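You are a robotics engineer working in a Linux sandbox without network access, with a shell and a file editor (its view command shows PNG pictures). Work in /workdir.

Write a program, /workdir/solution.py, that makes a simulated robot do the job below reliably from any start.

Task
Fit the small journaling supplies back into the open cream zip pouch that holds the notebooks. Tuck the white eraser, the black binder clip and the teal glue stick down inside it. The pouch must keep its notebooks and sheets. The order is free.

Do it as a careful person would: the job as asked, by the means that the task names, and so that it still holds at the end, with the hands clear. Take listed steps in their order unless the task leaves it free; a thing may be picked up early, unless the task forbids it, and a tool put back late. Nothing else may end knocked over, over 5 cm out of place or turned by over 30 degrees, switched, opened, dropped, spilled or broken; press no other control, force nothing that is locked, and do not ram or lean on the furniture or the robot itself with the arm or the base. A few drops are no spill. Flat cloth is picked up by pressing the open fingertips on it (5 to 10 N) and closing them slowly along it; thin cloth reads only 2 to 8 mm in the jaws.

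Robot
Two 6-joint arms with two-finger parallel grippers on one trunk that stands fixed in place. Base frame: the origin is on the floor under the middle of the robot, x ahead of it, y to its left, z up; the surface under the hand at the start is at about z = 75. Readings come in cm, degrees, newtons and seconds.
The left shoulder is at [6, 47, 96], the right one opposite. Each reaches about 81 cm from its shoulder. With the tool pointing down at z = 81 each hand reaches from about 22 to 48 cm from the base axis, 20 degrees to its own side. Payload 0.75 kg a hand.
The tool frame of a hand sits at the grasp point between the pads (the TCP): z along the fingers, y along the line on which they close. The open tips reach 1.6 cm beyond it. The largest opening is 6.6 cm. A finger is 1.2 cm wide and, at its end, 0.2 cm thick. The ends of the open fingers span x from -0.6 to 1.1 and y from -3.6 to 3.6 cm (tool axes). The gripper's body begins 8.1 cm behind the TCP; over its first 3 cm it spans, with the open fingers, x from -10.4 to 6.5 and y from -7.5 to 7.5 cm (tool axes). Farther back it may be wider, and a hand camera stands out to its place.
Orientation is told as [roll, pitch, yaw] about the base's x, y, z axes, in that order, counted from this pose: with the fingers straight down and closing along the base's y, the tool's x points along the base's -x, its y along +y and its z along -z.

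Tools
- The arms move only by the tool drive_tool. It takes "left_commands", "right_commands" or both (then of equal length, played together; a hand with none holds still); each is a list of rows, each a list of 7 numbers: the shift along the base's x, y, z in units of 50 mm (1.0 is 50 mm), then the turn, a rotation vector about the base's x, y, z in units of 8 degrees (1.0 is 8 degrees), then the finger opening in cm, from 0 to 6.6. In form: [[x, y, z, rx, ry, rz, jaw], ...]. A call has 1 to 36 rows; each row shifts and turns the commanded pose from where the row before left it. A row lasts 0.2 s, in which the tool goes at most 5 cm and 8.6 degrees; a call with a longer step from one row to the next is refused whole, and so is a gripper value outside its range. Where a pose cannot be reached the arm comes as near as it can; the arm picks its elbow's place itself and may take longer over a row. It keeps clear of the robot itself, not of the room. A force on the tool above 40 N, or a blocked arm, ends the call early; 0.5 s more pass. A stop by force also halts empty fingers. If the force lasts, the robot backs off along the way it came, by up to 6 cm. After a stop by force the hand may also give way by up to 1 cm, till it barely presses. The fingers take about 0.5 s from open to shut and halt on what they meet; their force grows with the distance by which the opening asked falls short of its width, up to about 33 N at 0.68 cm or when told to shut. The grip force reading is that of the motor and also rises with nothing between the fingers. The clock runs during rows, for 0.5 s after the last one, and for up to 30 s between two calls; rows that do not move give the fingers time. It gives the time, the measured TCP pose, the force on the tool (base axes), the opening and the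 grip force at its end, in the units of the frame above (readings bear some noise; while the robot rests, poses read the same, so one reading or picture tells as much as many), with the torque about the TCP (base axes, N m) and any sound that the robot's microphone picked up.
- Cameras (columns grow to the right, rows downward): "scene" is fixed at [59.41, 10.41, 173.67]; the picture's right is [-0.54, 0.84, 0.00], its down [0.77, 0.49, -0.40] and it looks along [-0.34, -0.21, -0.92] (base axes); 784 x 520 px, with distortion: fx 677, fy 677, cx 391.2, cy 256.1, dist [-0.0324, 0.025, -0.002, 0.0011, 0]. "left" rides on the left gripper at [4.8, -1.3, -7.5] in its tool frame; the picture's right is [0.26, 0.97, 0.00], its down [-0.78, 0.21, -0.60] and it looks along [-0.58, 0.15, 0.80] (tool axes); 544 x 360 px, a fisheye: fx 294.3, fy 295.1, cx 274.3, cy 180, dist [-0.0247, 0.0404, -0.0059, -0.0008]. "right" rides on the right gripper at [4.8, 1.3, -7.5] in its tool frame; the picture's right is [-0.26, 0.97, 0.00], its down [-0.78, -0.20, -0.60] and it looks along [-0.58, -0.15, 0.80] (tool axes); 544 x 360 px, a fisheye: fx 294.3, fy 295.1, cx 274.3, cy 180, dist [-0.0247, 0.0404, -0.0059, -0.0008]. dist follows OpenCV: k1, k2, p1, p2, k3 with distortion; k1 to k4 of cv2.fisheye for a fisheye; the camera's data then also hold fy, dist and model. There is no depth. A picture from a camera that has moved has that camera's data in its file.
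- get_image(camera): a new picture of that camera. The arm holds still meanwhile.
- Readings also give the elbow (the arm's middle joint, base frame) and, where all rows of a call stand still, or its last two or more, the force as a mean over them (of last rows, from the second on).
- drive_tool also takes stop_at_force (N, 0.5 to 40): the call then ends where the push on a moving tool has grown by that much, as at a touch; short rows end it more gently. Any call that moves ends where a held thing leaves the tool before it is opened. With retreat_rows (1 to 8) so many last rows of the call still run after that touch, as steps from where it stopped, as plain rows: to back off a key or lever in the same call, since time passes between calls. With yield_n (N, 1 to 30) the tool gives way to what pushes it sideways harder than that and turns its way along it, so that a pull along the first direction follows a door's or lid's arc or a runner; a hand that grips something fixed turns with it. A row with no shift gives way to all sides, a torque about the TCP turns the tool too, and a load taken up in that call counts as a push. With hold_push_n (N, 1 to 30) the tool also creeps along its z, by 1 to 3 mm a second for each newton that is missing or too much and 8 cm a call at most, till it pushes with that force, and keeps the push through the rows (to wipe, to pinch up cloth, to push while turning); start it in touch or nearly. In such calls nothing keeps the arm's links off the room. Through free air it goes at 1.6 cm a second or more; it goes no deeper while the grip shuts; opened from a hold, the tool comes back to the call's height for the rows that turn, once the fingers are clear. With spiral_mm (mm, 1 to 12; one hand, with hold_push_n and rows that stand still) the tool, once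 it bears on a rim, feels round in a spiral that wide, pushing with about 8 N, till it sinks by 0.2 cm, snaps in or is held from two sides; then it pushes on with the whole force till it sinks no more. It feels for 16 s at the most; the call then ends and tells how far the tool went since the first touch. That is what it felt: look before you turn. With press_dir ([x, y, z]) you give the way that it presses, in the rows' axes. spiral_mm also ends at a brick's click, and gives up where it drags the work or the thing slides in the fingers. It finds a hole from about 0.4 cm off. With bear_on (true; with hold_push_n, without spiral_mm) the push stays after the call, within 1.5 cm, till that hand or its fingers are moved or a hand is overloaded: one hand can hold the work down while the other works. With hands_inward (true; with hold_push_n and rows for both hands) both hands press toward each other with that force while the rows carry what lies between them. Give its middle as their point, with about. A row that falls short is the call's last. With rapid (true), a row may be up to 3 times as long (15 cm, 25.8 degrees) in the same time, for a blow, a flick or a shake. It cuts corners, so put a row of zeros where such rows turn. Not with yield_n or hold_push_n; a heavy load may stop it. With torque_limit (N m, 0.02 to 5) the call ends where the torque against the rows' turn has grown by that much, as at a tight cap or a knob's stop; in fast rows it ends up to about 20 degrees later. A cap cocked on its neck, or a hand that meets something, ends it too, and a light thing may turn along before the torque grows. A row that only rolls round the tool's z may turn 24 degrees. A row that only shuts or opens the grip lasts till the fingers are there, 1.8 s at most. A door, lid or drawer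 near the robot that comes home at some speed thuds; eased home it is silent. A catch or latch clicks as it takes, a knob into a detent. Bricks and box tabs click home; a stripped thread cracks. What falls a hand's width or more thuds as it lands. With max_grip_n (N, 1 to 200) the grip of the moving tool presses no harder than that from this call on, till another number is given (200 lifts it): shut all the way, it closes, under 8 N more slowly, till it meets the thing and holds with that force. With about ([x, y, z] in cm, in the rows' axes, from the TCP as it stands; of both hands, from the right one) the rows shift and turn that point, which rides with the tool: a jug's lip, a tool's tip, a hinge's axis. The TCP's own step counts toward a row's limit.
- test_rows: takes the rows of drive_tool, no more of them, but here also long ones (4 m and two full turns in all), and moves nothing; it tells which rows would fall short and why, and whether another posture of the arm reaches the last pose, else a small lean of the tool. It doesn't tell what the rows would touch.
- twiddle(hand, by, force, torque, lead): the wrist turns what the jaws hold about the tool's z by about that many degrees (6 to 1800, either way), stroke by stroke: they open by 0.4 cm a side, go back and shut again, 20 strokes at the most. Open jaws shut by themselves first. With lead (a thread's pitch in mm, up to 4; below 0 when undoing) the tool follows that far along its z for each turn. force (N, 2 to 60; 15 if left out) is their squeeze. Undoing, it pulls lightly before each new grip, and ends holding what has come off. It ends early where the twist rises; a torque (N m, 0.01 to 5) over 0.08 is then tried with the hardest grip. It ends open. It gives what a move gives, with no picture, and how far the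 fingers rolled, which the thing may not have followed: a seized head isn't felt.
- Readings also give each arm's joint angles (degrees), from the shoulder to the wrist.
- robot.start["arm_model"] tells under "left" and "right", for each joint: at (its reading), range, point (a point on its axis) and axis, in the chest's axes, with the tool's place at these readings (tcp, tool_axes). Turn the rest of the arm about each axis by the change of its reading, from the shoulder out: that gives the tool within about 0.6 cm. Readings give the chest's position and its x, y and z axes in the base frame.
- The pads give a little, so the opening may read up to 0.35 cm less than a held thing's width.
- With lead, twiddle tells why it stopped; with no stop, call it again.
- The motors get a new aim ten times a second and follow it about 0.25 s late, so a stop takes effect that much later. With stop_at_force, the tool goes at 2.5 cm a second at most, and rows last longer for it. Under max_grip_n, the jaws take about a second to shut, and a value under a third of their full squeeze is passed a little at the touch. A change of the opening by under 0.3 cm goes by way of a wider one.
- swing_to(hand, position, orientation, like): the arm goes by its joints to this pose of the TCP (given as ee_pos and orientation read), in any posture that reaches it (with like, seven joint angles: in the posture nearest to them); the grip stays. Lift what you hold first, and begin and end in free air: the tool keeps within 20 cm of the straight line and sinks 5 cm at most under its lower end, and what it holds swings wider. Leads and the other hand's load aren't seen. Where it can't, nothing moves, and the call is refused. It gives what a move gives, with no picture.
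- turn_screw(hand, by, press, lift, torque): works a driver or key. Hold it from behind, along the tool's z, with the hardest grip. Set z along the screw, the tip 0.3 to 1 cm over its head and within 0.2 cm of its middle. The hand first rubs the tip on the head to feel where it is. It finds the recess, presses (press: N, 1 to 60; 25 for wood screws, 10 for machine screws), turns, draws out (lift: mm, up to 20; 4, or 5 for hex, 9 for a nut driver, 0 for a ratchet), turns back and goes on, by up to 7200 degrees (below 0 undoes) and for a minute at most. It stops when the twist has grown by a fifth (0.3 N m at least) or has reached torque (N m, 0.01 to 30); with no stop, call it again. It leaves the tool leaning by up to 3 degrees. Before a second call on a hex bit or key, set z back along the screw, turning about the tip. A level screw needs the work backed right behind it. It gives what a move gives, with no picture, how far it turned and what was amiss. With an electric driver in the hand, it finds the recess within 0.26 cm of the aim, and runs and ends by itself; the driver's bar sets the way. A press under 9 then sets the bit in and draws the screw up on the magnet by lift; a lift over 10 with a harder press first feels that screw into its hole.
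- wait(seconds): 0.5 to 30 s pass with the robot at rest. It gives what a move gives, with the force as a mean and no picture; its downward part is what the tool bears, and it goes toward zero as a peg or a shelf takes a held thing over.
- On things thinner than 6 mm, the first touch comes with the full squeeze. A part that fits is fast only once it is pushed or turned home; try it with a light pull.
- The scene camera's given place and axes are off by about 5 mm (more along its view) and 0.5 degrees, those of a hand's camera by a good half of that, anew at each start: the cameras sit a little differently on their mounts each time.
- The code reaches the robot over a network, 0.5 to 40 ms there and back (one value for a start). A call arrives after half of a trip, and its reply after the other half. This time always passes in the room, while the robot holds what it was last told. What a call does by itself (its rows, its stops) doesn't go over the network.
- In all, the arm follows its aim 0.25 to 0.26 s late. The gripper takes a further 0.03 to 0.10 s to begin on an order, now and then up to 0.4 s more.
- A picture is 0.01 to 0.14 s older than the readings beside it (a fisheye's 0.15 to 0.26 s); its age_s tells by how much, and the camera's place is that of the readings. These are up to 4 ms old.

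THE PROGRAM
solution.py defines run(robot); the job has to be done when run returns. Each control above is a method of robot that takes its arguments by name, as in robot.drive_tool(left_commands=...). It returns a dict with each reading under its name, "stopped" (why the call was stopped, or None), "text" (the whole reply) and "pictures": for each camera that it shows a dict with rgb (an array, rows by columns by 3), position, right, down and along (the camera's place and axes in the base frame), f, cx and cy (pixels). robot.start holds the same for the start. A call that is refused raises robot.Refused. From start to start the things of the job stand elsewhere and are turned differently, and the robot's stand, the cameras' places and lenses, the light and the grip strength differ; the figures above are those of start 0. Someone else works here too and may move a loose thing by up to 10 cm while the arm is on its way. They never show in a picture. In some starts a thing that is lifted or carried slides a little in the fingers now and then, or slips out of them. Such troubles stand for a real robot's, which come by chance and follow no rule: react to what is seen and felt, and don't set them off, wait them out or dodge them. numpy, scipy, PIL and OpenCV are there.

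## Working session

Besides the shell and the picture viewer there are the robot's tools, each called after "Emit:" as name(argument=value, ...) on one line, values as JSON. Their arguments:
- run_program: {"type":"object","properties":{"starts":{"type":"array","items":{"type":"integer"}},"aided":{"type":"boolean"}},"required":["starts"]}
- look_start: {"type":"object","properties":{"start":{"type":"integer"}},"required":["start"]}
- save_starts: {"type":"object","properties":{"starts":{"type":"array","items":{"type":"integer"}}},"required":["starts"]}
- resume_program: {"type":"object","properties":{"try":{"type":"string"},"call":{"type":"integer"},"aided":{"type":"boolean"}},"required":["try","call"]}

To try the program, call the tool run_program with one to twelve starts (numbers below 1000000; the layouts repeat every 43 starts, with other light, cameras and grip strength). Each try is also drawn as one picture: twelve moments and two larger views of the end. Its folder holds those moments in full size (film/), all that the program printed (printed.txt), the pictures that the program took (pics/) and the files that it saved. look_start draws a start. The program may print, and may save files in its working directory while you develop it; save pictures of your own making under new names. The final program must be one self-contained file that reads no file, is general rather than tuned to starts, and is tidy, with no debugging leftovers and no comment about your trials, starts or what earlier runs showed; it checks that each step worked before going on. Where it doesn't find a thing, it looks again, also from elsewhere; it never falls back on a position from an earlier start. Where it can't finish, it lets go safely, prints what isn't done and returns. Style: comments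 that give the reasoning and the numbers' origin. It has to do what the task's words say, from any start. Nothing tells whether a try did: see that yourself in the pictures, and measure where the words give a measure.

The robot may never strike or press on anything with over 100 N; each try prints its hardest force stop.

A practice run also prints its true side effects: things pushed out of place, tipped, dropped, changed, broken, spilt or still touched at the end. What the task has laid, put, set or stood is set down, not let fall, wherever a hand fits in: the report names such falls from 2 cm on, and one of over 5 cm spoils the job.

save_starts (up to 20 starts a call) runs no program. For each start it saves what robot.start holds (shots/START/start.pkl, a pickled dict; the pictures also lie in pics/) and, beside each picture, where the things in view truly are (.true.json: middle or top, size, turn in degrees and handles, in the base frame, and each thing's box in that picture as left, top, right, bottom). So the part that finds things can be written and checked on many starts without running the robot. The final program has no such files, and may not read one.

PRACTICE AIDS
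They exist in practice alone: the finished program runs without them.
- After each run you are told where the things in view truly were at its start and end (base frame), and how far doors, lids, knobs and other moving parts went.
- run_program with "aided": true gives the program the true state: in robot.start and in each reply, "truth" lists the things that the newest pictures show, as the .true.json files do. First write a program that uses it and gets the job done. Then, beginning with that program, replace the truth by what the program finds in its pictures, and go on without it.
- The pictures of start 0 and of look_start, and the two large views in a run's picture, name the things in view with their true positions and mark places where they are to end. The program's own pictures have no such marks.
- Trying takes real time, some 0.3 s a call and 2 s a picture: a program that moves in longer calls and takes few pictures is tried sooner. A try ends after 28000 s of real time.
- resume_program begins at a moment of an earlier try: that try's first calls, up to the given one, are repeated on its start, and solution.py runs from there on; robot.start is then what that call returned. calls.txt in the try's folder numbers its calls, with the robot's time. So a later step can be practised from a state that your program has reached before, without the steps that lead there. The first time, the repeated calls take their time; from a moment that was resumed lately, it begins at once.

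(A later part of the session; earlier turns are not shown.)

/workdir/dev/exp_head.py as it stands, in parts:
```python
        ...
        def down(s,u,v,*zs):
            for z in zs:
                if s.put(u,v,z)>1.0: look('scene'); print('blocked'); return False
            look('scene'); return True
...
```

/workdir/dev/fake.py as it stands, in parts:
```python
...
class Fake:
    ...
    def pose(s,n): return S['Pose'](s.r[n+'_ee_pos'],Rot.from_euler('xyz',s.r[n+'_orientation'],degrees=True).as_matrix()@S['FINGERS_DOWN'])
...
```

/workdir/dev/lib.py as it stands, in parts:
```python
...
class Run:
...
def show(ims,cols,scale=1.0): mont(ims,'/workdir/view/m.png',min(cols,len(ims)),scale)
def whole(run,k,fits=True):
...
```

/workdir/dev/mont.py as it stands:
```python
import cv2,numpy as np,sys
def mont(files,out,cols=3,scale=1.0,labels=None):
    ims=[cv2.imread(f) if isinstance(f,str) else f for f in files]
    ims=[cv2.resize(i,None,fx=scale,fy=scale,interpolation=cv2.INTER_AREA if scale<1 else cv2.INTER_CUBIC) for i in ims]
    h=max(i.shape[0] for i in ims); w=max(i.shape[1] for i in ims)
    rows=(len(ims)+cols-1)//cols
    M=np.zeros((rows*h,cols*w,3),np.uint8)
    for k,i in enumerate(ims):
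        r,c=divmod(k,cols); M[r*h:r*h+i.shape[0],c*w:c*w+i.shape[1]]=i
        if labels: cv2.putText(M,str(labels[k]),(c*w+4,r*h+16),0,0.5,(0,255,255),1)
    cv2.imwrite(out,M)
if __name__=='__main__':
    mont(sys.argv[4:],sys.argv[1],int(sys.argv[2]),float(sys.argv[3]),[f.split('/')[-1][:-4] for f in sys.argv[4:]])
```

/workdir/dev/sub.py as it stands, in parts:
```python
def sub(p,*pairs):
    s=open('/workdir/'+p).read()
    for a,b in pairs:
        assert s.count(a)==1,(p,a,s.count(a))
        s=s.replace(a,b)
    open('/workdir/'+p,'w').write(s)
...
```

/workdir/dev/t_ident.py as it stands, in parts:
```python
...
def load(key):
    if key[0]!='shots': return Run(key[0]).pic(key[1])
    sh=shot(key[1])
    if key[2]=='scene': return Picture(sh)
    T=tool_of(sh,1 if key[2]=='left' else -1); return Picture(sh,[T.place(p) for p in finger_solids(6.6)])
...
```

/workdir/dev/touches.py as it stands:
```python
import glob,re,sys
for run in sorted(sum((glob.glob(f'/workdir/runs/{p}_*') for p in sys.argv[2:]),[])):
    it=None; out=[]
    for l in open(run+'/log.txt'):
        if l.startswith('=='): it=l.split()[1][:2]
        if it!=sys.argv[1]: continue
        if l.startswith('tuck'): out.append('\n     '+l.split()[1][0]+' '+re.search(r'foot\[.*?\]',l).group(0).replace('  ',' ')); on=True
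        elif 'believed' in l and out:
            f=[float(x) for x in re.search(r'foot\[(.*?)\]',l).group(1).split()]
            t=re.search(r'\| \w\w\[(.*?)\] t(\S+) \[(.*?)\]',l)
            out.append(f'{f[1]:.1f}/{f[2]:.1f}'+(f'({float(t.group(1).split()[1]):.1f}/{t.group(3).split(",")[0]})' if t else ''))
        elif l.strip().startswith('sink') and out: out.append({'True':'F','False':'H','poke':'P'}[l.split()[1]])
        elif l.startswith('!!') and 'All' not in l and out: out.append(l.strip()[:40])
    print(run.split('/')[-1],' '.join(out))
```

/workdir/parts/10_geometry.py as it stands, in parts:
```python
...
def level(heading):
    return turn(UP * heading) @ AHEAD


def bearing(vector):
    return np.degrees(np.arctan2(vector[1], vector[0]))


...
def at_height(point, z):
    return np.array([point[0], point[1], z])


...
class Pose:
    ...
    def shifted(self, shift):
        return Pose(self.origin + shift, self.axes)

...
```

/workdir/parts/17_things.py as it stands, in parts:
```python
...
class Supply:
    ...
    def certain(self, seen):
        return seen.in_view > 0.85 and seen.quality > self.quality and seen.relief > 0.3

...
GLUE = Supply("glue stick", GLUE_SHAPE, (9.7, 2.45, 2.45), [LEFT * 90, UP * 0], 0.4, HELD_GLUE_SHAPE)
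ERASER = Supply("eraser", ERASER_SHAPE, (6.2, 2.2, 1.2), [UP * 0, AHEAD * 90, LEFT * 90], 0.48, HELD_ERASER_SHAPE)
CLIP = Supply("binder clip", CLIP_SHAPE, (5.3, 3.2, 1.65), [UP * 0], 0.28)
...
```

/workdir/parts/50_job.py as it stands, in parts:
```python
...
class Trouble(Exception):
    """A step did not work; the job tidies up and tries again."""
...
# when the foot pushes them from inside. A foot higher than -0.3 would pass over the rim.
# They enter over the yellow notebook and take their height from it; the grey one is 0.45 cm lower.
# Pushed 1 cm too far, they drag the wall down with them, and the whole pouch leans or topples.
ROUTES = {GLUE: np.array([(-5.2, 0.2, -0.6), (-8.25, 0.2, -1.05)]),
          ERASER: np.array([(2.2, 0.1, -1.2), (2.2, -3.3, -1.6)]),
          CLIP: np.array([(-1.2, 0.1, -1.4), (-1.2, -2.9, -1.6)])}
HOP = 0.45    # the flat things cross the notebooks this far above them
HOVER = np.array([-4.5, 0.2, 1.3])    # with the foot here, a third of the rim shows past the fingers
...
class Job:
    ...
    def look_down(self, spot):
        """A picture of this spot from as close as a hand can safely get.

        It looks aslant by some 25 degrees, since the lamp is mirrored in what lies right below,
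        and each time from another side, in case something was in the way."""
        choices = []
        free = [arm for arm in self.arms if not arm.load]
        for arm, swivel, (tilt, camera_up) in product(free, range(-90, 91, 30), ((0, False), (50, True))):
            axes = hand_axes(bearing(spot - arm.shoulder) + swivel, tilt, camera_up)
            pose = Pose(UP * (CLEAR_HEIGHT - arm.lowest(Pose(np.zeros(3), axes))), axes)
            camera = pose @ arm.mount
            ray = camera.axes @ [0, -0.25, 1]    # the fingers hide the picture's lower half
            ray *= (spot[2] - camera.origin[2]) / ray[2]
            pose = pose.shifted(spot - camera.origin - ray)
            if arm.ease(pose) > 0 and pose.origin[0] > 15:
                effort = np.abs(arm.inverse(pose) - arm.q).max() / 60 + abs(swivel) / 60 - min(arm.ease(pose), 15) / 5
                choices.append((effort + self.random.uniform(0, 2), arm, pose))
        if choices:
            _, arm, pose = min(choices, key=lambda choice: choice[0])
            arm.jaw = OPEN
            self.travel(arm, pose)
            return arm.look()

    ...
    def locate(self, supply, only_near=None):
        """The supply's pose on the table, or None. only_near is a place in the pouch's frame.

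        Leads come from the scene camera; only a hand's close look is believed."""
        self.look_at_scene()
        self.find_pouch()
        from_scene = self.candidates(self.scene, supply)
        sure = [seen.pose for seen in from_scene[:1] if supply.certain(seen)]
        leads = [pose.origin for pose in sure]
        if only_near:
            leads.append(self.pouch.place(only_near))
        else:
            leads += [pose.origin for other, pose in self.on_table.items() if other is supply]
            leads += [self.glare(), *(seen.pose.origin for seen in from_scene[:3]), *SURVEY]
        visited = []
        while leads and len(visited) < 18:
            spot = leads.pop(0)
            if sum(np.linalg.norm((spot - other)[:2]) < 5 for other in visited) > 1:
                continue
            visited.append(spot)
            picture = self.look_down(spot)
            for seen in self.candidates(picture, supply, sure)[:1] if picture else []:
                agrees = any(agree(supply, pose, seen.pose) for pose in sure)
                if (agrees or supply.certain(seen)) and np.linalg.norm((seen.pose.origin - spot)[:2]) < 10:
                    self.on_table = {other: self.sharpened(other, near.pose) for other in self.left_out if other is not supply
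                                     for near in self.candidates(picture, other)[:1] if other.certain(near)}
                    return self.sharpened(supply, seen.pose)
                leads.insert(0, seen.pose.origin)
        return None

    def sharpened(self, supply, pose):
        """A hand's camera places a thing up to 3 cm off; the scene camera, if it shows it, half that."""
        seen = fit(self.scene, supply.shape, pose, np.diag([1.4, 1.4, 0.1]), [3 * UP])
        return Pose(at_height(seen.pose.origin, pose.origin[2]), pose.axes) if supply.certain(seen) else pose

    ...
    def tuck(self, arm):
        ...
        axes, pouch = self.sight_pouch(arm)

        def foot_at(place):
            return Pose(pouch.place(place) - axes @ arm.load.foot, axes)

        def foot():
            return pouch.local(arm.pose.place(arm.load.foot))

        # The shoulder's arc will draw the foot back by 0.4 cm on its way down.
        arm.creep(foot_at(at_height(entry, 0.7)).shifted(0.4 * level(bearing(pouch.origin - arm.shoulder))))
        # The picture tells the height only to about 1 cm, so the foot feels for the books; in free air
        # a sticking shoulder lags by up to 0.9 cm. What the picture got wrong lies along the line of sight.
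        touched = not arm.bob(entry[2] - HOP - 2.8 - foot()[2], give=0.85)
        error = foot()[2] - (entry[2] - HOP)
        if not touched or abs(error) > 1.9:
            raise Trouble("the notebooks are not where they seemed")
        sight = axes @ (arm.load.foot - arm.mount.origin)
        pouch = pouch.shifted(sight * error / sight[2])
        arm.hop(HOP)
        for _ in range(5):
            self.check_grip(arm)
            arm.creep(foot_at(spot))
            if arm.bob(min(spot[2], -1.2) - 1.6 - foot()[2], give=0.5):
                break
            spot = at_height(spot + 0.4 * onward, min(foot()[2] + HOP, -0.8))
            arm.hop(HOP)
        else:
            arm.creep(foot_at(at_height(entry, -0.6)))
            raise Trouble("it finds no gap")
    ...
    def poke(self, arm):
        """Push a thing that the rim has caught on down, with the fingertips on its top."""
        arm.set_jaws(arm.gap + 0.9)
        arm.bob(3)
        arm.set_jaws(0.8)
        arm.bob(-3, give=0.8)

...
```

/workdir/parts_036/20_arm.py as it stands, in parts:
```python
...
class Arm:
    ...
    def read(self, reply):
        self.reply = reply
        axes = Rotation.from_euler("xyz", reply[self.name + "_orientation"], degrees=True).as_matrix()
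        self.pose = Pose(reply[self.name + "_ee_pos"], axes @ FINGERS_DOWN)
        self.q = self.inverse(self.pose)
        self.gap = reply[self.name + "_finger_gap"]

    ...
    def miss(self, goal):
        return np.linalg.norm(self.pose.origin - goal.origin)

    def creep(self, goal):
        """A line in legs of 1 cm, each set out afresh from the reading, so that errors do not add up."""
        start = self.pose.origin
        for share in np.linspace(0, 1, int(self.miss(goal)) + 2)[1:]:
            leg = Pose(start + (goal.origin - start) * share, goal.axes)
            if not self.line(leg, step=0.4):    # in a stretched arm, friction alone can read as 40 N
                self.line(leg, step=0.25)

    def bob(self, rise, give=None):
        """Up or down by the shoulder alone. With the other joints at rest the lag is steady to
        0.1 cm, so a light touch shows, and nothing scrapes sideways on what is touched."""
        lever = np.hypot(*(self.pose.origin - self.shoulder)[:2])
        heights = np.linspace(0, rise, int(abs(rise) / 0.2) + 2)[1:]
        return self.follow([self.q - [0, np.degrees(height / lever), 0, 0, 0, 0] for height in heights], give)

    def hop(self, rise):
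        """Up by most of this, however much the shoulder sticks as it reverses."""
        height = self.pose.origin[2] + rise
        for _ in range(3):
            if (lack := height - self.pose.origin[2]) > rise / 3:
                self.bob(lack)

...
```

```bash
cd /workdir && for k in gl er bi; do echo $k; python dev/touches.py $k 028 033 036 037 | grep -v start | awk '{n=0; for(i=1;i<=NF;i++){ if($i=="F")break; if($i=="H")n++}; print n}' | sort | uniq -c | tr '\n' ';'; echo; done; grep -n -B12 -A6 "not to be seen" runs/037_start173/log.txt | cut -c1-200 | head -80
```

```text
gl
     15 0;     21 1;     11 2;      2 3;      1 4;
er
      3 0;     43 1;      1 2;      1 6;
bi
      1 0;     38 1;      3 2;      1 5;
42-  093_right cand er  true [22.1, 4.1, 75.6] -95.0
43-  097_left cand er 0.49/0.14@[21  4]* true [22.1, 4.1, 75.6] -95.0
44-  101_right cand er 0.61/0.54@[23  5]* true [22.1, 4.1, 75.6] -95.0
45-  105_left cand er  true [22.1, 4.1, 75.6] -95.0
46-  109_right cand er  true [22.1, 4.1, 75.6] -95.0
47-  113_left cand er  true [22.1, 4.1, 75.6] -95.0
48-  116_left cand er  true [22.1, 4.1, 75.6] -95.0
49-  120_right cand er  true [22.1, 4.1, 75.6] -95.0
50-  124_left cand er  true [22.1, 4.1, 75.6] -95.0
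51-  128_right cand er 0.39/0.65@[ 59 -31] true [22.1, 4.1, 75.6] -95.0
52-  131_right cand er  true [22.1, 4.1, 75.6] -95.0
53-  135_left cand er  true [22.1, 4.1, 75.6] -95.0
54:!! eraser: it is not to be seen
55-== eraser t=217.5
56-  137_scene find_pouch ca q0.46 r0.00 v1.00 d[0. 0. 0.] w[ 0. -0. -0.]
57-  137_scene cand er  true [22.1, 4.1, 75.6] -95.0
58-  140_right cand er 0.63/0.72@[22  3]* true [22.1, 4.1, 75.6] -95.0
59-  140_right cand bi 0.47/0.82@[ 38 -15]* 
60-  137_scene sharpened bi q0.41 r0.72 v1.00 d[ 1.5 -2.6 -0. ] w[0. 0. 2.]
```

```bash
cd /workdir && grep -n -B40 -A12 "not to be seen" runs/037_start140/log.txt | cut -c1-180 | head -90; grep -h "^!!" runs/03[3-7]*/log.txt | sort | uniq -c | sort -rn
```

```text
85-  taken gap 2.14 foot[-3.3 -0.   3.8] tilt52
86-  163_right sight_pouch ca q0.53 r0.00 v0.62 d[-0.7 -0.7  0.4] w[ 0.  3. -5.]
87-  165_right sight_pouch ca q0.46 r0.00 v1.00 d[-0.2 -0.3  0.1] w[-1. -0. -1.]
88-  167_right check_load foot[-3.8  0.   4.7] tilt51 lean0
89-tuck right q[39. 38. 74. 58. 18. 93.] tilt51 foot[-3.8  0.   4.7]
90-   believed centre[-5.7  0.6 90.7] foot[-4.7  0.7 87.8] | er[-5.7  0.5 90.8] t95 [87.5, 94.1] kr-2.8 gr-1.6 ye-0.2
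91-   believed centre[ 1.4  0.3 91. ] foot[ 2.4  0.4 88.1] | er[ 1.3  0.5 91. ] t94 [87.7, 94.3] kr-2.8 gr-1.6 ye-0.2
92-   sink False
93-   believed centre[ 1.5  0.1 89.2] foot[ 2.4  0.1 86.2] | er[ 1.5  0.2 89.2] t93 [85.9, 92.5] kr-2.9 gr-1.6 ye-0.2
94-   hop
95-   believed centre[ 1.5 -0.  89.4] foot[ 2.4 -0.  86.4] | er[ 1.5  0.1 89.3] t93 [86.0, 92.6] kr-2.9 gr-1.6 ye-0.2
96-   hop
97-   believed centre[ 1.4  0.1 90.1] foot[ 2.3  0.2 87.1] | er[ 1.4  0.2 90. ] t93 [86.7, 93.3] kr-2.9 gr-1.6 ye-0.2
98-   believed centre[ 0.9 -3.5 89.3] foot[ 1.9 -3.4 86.4] | er[ 0.9 -3.3 89.3] t95 [86.0, 92.7] kr-3.2 gr-1.7 ye-0.2
99-   sink True
100-   believed centre[ 0.8 -3.7 88. ] foot[ 1.7 -3.6 85.1] | er[ 0.9 -3.4 88.1] t94 [84.7, 91.4] kr-3.6 gr-1.7 ye-0.2
101-   sink True
102-   believed centre[ 1.2 -3.3 85. ] foot[ 2.2 -3.3 82. ] | er[ 1.2 -3.1 85.1] t95 [81.7, 88.4] kr-3.7 gr-1.5 ye-0.2
103-   gone True 1.22
104-  END gl[-7.8 -0.2 80.8] t6 [75.9, 85.8] | er[-1.9 -3.  77.4] t90 [76.3, 78.6] | bi[-39.3   2.3  75.8] t0 [75.0, 76.7] [62.3, -0.9, 80.6]
105-  confirm eraser t=293.0
106-  230_scene find_pouch ca q0.53 r0.00 v1.00 d[-0.5 -0.  -0.1] w[ 0.  0. -0.]
107-  230_scene cand er  true [59.8, -3.2, 77.4] 173.0
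108-  233_right cand er  true [59.8, -3.2, 77.4] 173.0
109-== binder clip t=307.1
110-  235_scene find_pouch ca q0.53 r0.00 v1.00 d[-0.1  0.  -0. ] w[-0.  0. -0.]
111-  235_scene cand bi  true [23.5, 7.0, 75.8] -79.0
112-  239_left cand bi  true [23.5, 7.0, 75.8] -79.0
113-  243_right cand bi  true [23.5, 7.0, 75.8] -79.0
114-  246_right cand bi  true [23.5, 7.0, 75.8] -79.0
115-  250_left cand bi 0.37/0.57@[24  6]* true [23.5, 7.0, 75.8] -79.0
116-  253_left cand bi 0.32/0.16@[23  6]* true [23.5, 7.0, 75.8] -79.0
117-  256_left cand bi 0.31/0.27@[23  6]* true [23.5, 7.0, 75.8] -79.0
118-  260_right cand bi  true [23.5, 7.0, 75.8] -79.0
119-  264_left cand bi  true [23.5, 7.0, 75.8] -79.0
120-  267_left cand bi  true [23.5, 7.0, 75.8] -79.0
121-  271_right cand bi  true [23.5, 7.0, 75.8] -79.0
122-  275_left cand bi  true [23.5, 7.0, 75.8] -79.0
123-  279_right cand bi  true [23.5, 7.0, 75.8] -79.0
124-  283_left cand bi  true [23.5, 7.0, 75.8] -79.0
125:!! binder clip: it is not to be seen
126-== binder clip t=400.9
127-  285_scene find_pouch ca q0.53 r0.00 v1.00 d[-0. -0. -0.] w[ 0. -0. -0.]
128-  285_scene cand bi  true [23.5, 7.0, 75.8] -79.0
129-  288_left cand bi 0.37/0.50@[21  6]* true [23.5, 7.0, 75.8] -79.0
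130-  292_right cand bi 0.30/0.37@[24  7]* true [23.5, 7.0, 75.8] -79.0
131-  285_scene sharpened bi q0.23 r-0.76 v1.00 d[ 0.2  0.1 -0. ] w[0. 0. 4.]
132-  located [23.7  6.6 75.8] 6
133-  plan_move True 1.5 s
134-take right hd172 tilt15 open6.6 cost5.3 comfort23 q[  68.   58.   52.   15.   74. -108.]
135-  295_right take bi q0.44 r0.64 v1.00 d[0.6 0.2 0.4] w[1. 4. 2.]
136-  297_right take bi q0.48 r0.82 v1.00 d[0.1 0.1 0.1] w[ 0.  2. -0.]
137-  299_right take bi q0.42 r0.74 v1.00 d[-0.   0.  -0.1] w[-0.  2.  1.]
     27 !! All three are in the pouch.
     11 !! eraser: it is no longer where it was
      7 !! binder clip: the pouch is not to be seen
      6 !! eraser: it slipped out of the fingers
      6 !! binder clip: it is not to be seen
      4 !! glue stick: it slipped out of the fingers
      4 !! Not in the pouch: binder clip.
      3 !! eraser: the notebooks are not where they seemed
      3 !! eraser: the grip is not sound
      2 !! pouch tipped
      2 !! binder clip: the fingers met something
      2 !! binder clip: it slipped out of the fingers
      2 !! binder clip: it is no longer where it was
      2 !! TIPPED
      1 !! glue stick: the grip is not sound
      1 !! eraser: it is not to be seen
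      1 !! eraser: it finds no gap
      1 !! binder clip: the notebooks are not where they seemed
      1 !! Not in the pouch: eraser, binder clip.
```

```bash
cd /workdir && sed -n 34,60p runs/037_start173/log.txt | cut -c1-150; ls runs/037_start173/pics | sed -n 1,400p | grep -E "png" | tr '\n' ' ' | cut -c1-1500; cat dev/lib.py | head -60
```

```text
   gone True 1.4
  END gl[-8.1  0.1 80.7] t2 [75.8, 85.6] | er[-45.9   3.5  75.6] t0 [75.0, 76.2] | bi[-26.6 -10.9  75.8] t0 [75.0, 76.7] [67.2, -5.5, 80.6]
  081_scene find_pouch ca q0.46 r0.00 v1.00 d[ 0.  -0.4  0.1] w[0. 0. 0.]
== eraser t=98.5
  083_scene find_pouch ca q0.46 r0.00 v1.00 d[ 0.  -0.   0.1] w[0. 0. 0.]
  083_scene cand er  true [22.1, 4.1, 75.6] -95.0
  086_left cand er 0.60/0.18@[21  4]* true [22.1, 4.1, 75.6] -95.0
  089_left cand er 0.60/0.15@[21  4]* true [22.1, 4.1, 75.6] -95.0
  093_right cand er  true [22.1, 4.1, 75.6] -95.0
  097_left cand er 0.49/0.14@[21  4]* true [22.1, 4.1, 75.6] -95.0
  101_right cand er 0.61/0.54@[23  5]* true [22.1, 4.1, 75.6] -95.0
  105_left cand er  true [22.1, 4.1, 75.6] -95.0
  109_right cand er  true [22.1, 4.1, 75.6] -95.0
  113_left cand er  true [22.1, 4.1, 75.6] -95.0
  116_left cand er  true [22.1, 4.1, 75.6] -95.0
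  120_right cand er  true [22.1, 4.1, 75.6] -95.0
  124_left cand er  true [22.1, 4.1, 75.6] -95.0
  128_right cand er 0.39/0.65@[ 59 -31] true [22.1, 4.1, 75.6] -95.0
  131_right cand er  true [22.1, 4.1, 75.6] -95.0
  135_left cand er  true [22.1, 4.1, 75.6] -95.0
!! eraser: it is not to be seen
== eraser t=217.5
  137_scene find_pouch ca q0.46 r0.00 v1.00 d[0. 0. 0.] w[ 0. -0. -0.]
  137_scene cand er  true [22.1, 4.1, 75.6] -95.0
  140_right cand er 0.63/0.72@[22  3]* true [22.1, 4.1, 75.6] -95.0
  140_right cand bi 0.47/0.82@[ 38 -15]* 
  137_scene sharpened bi q0.41 r0.72 v1.00 d[ 1.5 -2.6 -0. ] w[0. 0. 2.]
000_left.png 000_right.png 000_scene.png 004_scene.png 008_left.png 014_right.png 016_right.png 019_right.png 027_right.png 030_right.png 032_right.png 035_right.png 052_right.png 054_right.png 056_right.png 058_right.png 064_right.png 077_right.png 088_right.png 094_right.png 097_scene.png 099_scene.png 103_left.png 106_left.png 111_right.png 116_left.png 121_right.png 126_left.png 131_right.png 136_left.png 140_left.png 145_right.png 150_left.png 154_right.png 158_right.png 163_left.png 165_scene.png 168_right.png 173_left.png 175_left.png 177_left.png 200_scene.png 203_left.png 208_right.png 210_right.png 212_right.png 225_right.png 227_right.png 229_right.png 238_right.png 257_right.png 259_right.png 264_right.png 275_right.png 285_right.png 290_right.png 293_scene.png 296_right.png 299_right.png 302_scene.png 305_right.png 308_right.png 310_right.png 312_right.png 325_right.png 327_right.png 329_right.png 334_right.png 351_right.png 353_right.png 358_right.png 370_right.png 378_right.png 381_right.png 401_right.png 405_scene.png 406_right.png 408_scene.png 411_right.png 413_scene.png 
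import glob,json,pickle,sys,time
sys.path.insert(0,'/workdir/dev')
for _f in sorted(glob.glob('/workdir/parts/*.py')): exec(compile(open(_f).read(),_f,'exec'))
from mont import mont
from cam import truths
def shot(path):
    p=json.load(open(path+'.json')); p['rgb']=cv2.imread(path+'.png')[...,::-1].copy(); return p
def tool_of(sh,side):
    "tool pose from the camera's pose"
    r=np.array([.26*side,.97,0]); d=np.array([-.78,.205*side,-.6]); a=np.array([-.58,.15*side,.8])
    u,_,v=np.linalg.svd(np.array([r,d,a]).T); mount=Pose([4.83,-1.28*side,-7.54],u@v)
    u,_,v=np.linalg.svd(np.transpose([sh['right'],sh['down'],sh['along']])); return Pose(sh['position'],u@v)@mount.inverse()
def pic(path,gap=None):
    sh=shot(path)
    if 'scene' in path or gap is None: return Picture(sh)
    T=tool_of(sh,1 if 'left' in path else -1); F=finger_points(gap)
    P=Picture(sh,[T.place(F[F[:,1]*s>0]) for s in (-1,1)]); P.tool=T; return P
def draw(P,shape,pose,size,out=300,also=(),centre=None,text=''):
    c=pose.origin if centre is None else centre
    a,b=P.pixels(c); k=P.pixels_per_cm(c)*size/out
    im=cv2.warpAffine(np.uint8(P.rgb[...,::-1]),np.array([[k,0,a-out/2*k],[0,k,b-out/2*k]]),(out,out),flags=cv2.INTER_CUBIC|cv2.WARP_INVERSE_MAP)
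    for p,col in [*((q,(255,128,0)) for q in also),(pose,(0,255,0))]:
        pts=shape.outline(p.local(P.camera.origin),90 if size<16 else 160)[0]
        for u in (P.pixels(p.place(pts))-[a,b])/k+out/2: cv2.circle(im,tuple(np.int32(u*16)),14,col,-1,cv2.LINE_AA,4)
    cv2.putText(im,text,(3,out-5),0,.45,(0,255,255),1)
    return im
def true_pose(t):
    n=t['name']
    if n=='glue stick': return Pose(t['centre'],turn(LEFT*90))
    if n=='canvas zip pouch':
        k=np.array(t['corners']); return Pose.upright(at_height(t['centre'],75),bearing(k[0]-k[1]+k[3]-k[2]))
    return Pose.upright(t['centre'],t['yaw']+(90 if n=='binder clip' else 0))
SH={'glue stick':GLUE_SHAPE,'eraser':ERASER_SHAPE,'binder clip':CLIP_SHAPE,'canvas zip pouch':POUCH_SHAPE}
SUP={s.name:s for s in (GLUE,ERASER,CLIP)}
class Run:
    def __init__(s,name):
        s.name=name; s.R=pickle.load(open(f'/workdir/runs/{name}/rec.pkl','rb'))
        fs=sorted((f[:-4] for f in glob.glob(f'/workdir/runs/{name}/pics/*.png') if not f.split('/')[-1].startswith('000')),key=lambda f:int(f.split('/')[-1].split('_')[0]))
        s.pics={r['pic']:dict(r,path=f) for r,f in zip([r for r in s.R if r['kind']=='pic'],fs)}
        s.fits=[r for r in s.R if r['kind']=='fit']
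    def pic(s,n):
        r=s.pics[n]; sh=shot(r['path'])
        if r['tool'] is None: return Picture(sh)
        T=Pose(*r['tool']); P=Picture(sh,[T.place(p) for p in finger_solids(r['gap'])]); P.tool=T; return P
def show(ims,cols,scale=1.0): mont(ims,'/workdir/view/m.png',min(cols,len(ims)),scale)
def whole(run,k,fits=True):
    P=run.pic(k); im=np.uint8(P.rgb[...,::-1]).copy(); c,_=cv2.findContours(np.uint8(P.free==0),cv2.RETR_LIST,1); cv2.drawContours(im,c,-1,(0,120,0),1)
    for n,t in run.pics[k]['truth'].items():
        if n in SUP: cv2.circle(im,np.int32(P.pixels(np.array(t['centre']))),3,(0,0,255))
    def dr(n,p,col):
        p=Pose(*p)
        for u in P.pixels(p.place(SH[n].outline(p.local(P.camera.origin),120 if 'pouch' in n else 50)[0])): cv2.circle(im,tuple(np.int32(u*16)),12,col,-1,cv2.LINE_AA,4)
    for r in run.R:
        if r.get('pic')==k and r['kind']=='fit': dr(r['name'],r['pose'],(0,255,0))
        if r.get('pic')==k and r['kind']=='search' and 'pouch' not in r['name']:
            for p,q,v in r['found'][:3]: dr(r['name'],p,(0,255,255))
    cv2.putText(im,run.name[4:]+' '+k,(3,15),0,.5,(0,255,255)); return im
```

```bash
cd /workdir && cat > /tmp/v2.py <<'E'
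exec(open('/workdir/dev/lib.py').read())
r=Run('037_start173'); r2=Run('037_start140')
ims=[whole(r,k) for k in ('086_left','093_right','097_left','101_right','105_left')]+[whole(r2,k) for k in ('239_left','250_left','253_left','256_left')]
show(ims,3,0.9)
E
python /tmp/v2.py; grep -n "relief" parts/15_vision.py
```

```text
153:    thing, so relief tells how the weakest quarter of its first solid's outline stands out."""
160:        self.quality, self.relief = support.mean() / max(self.in_view, 0.3), 0
167:            self.relief = np.sort([0, *contrast * right_colour])[:own.sum() // 4 + 1].mean()
```

View /workdir/view/m.png

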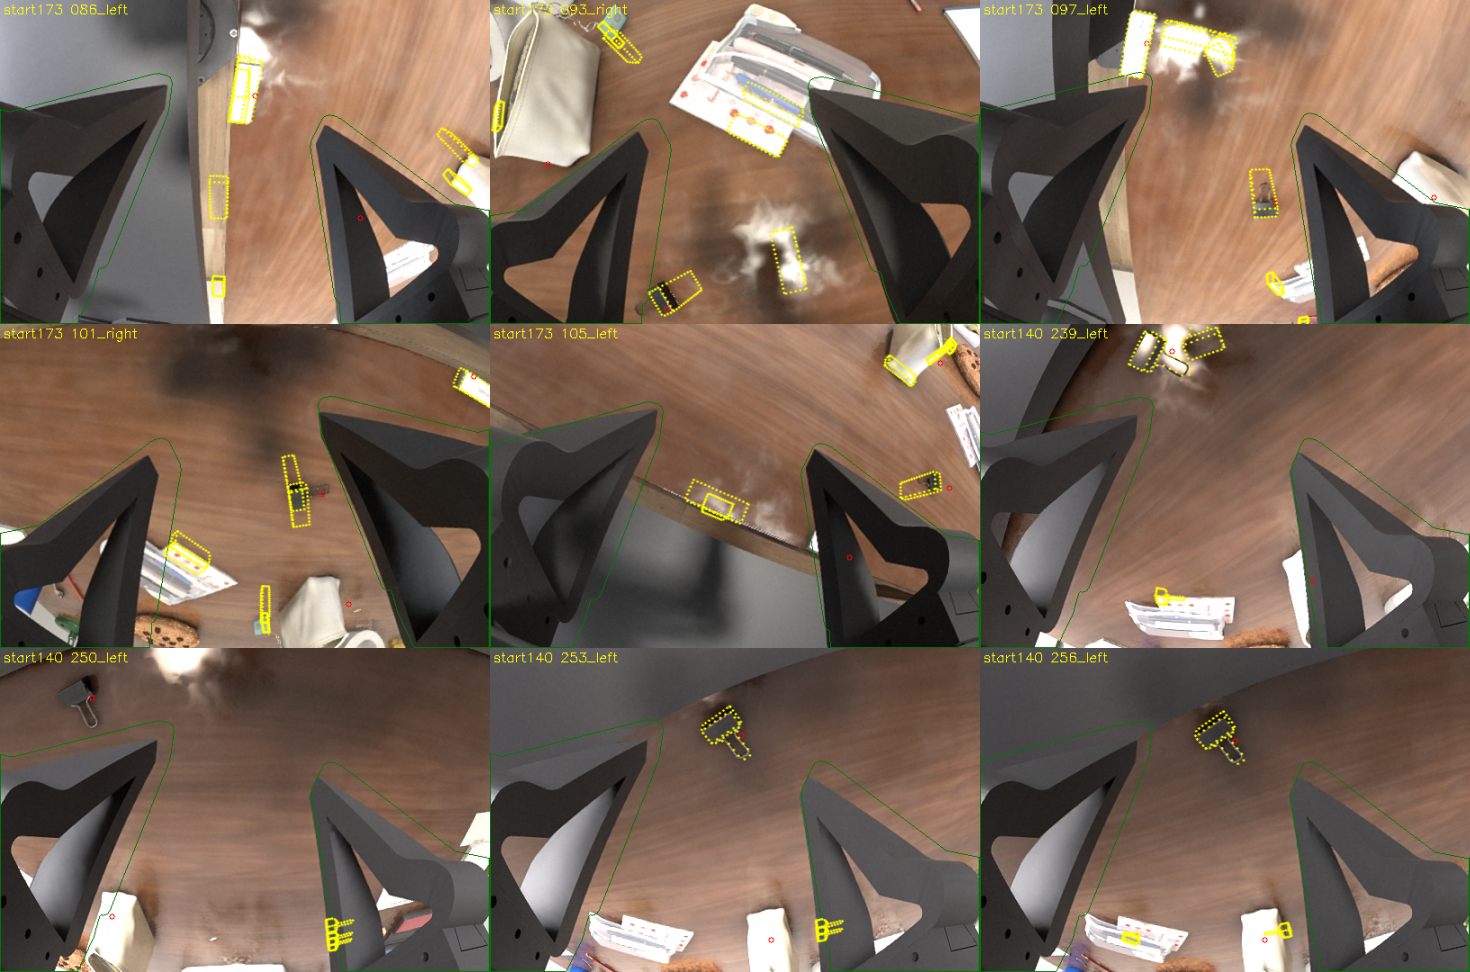

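```bash
cd /workdir && cp -r parts parts_037 && cat > /tmp/e.py <<'E'
exec(open('/workdir/dev/sub.py').read())
sub('parts/50_job.py',
("""                choices.append((effort + self.random.uniform(0, 2), arm, pose))
""","""                choices.append((effort + self.random.uniform(0, 2) + 4 * (arm.miss(pose) < 6), arm, pose))
"""),
("""                    return self.sharpened(supply, seen.pose)
                leads.insert(0, seen.pose.origin)
""","""                    return self.sharpened(supply, seen.pose)
                leads.insert(0, seen.pose.origin)
                if supply.certain(seen):    # but at the picture's edge, where the lens places it poorly
                    sure.append(seen.pose)
"""),
("""# They enter over the yellow notebook and take their height from it; the grey one is 0.45 cm lower.
# Pushed 1 cm too far, they drag the wall down with them, and the whole pouch leans or topples.
ROUTES = {GLUE: np.array([(-5.2, 0.2, -0.6), (-8.25, 0.2, -1.05)]),
          ERASER: np.array([(2.2, 0.1, -1.2), (2.2, -3.3, -1.6)]),
          CLIP: np.array([(-1.2, 0.1, -1.4), (-1.2, -2.9, -1.6)])}
""","""# They enter over the yellow notebook and take their height from it; the grey one is 0.45 cm lower,
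# and they drop by as much to catch the sheets' tops.
# Pushed 1 cm too far, they drag the wall down with them, and the whole pouch leans or topples.
ROUTES = {GLUE: np.array([(-5.2, 0.2, -0.6), (-8.25, 0.2, -1.05)]),
          ERASER: np.array([(2.2, 0.1, -1.2), (2.2, -3.3, -1.75)]),
          CLIP: np.array([(-1.2, -0.2, -1.4), (-1.2, -2.9, -1.85)])}
"""),
("""        # The shoulder's arc will draw the foot back by 0.4 cm on its way down.
        arm.creep(foot_at(at_height(entry, 0.7)).shifted(0.4 * level(bearing(pouch.origin - arm.shoulder))))
        # The picture tells the height only to about 1 cm, so the foot feels for the books; in free air
        # a sticking shoulder lags by up to 0.9 cm. What the picture got wrong lies along the line of sight.
        touched = not arm.bob(entry[2] - HOP - 2.8 - foot()[2], give=0.85)
        error = foot()[2] - (entry[2] - HOP)
        if not touched or abs(error) > 1.9:
            raise Trouble("the notebooks are not where they seemed")
        sight = axes @ (arm.load.foot - arm.mount.origin)
        pouch = pouch.shifted(sight * error / sight[2])
        arm.hop(HOP)
        for _ in range(5):
""","""        def feel(place):
            \"\"\"By how much the books are higher here than they seemed.\"\"\"
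            # The shoulder's arc draws the foot back by 0.4 cm on its way down; sticking, it lags by up to 0.9.
            arm.creep(foot_at(at_height(place, 0.7)).shifted(0.4 * level(bearing(pouch.origin - arm.shoulder))))
            return -np.inf if arm.bob(books - 2.8 - foot()[2], give=0.85) else foot()[2] - books

        # The picture tells the height only to about 1 cm, so the foot feels for the books.
        books = entry[2] - HOP
        error = feel(entry)
        if supply is CLIP:    # its thin wire may have missed the yellow notebook, and would then drag it along
            arm.hop(books + 2 - foot()[2])
            error = max(error, feel(entry + 0.9 * onward))
        if abs(error) > 1.9:
            raise Trouble("the notebooks are not where they seemed")
        sight = axes @ (arm.load.foot - arm.mount.origin)    # what the picture got wrong lies along this line
        pouch = pouch.shifted(sight * error / sight[2])
        arm.hop(max(HOP, books - foot()[2]))
        for _ in range(4 if supply is GLUE else 3):
"""),
)
E
python /tmp/e.py && sed -n '/def hop/,/def joint_path/p' parts/20_arm.py
```

```text
    def hop(self, rise):
        """Up by most of this, however much the shoulder sticks as it reverses."""
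        height = self.pose.origin[2] + rise
        for _ in range(3):
            if (lack := height - self.pose.origin[2]) > rise / 3:
                self.bob(lack)

    def joint_path(self, goal):
```

```bash
cd /workdir && cat > /tmp/e.py <<'E'
exec(open('/workdir/dev/sub.py').read())
sub('parts/50_job.py',
("arm.hop(books + 2 - foot()[2])","arm.hop(1.5)"),
("range(4 if supply is GLUE else 3)","range(5 if supply is GLUE else 4)"),
("arm.bob(-3, give=0.8)","arm.bob(-3.6, give=0.8)"),
)
sub('parts/20_arm.py',
('''"""Up by most of this, however''','''"""Up by this, to within 0.15 cm, however'''),
("> rise / 3:","> 0.15:"))
E
python /tmp/e.py && sh build.sh && python -c "import ast;ast.parse(open('solution.py').read())" && python -c "
import solution"
```

```text
(no output)
```

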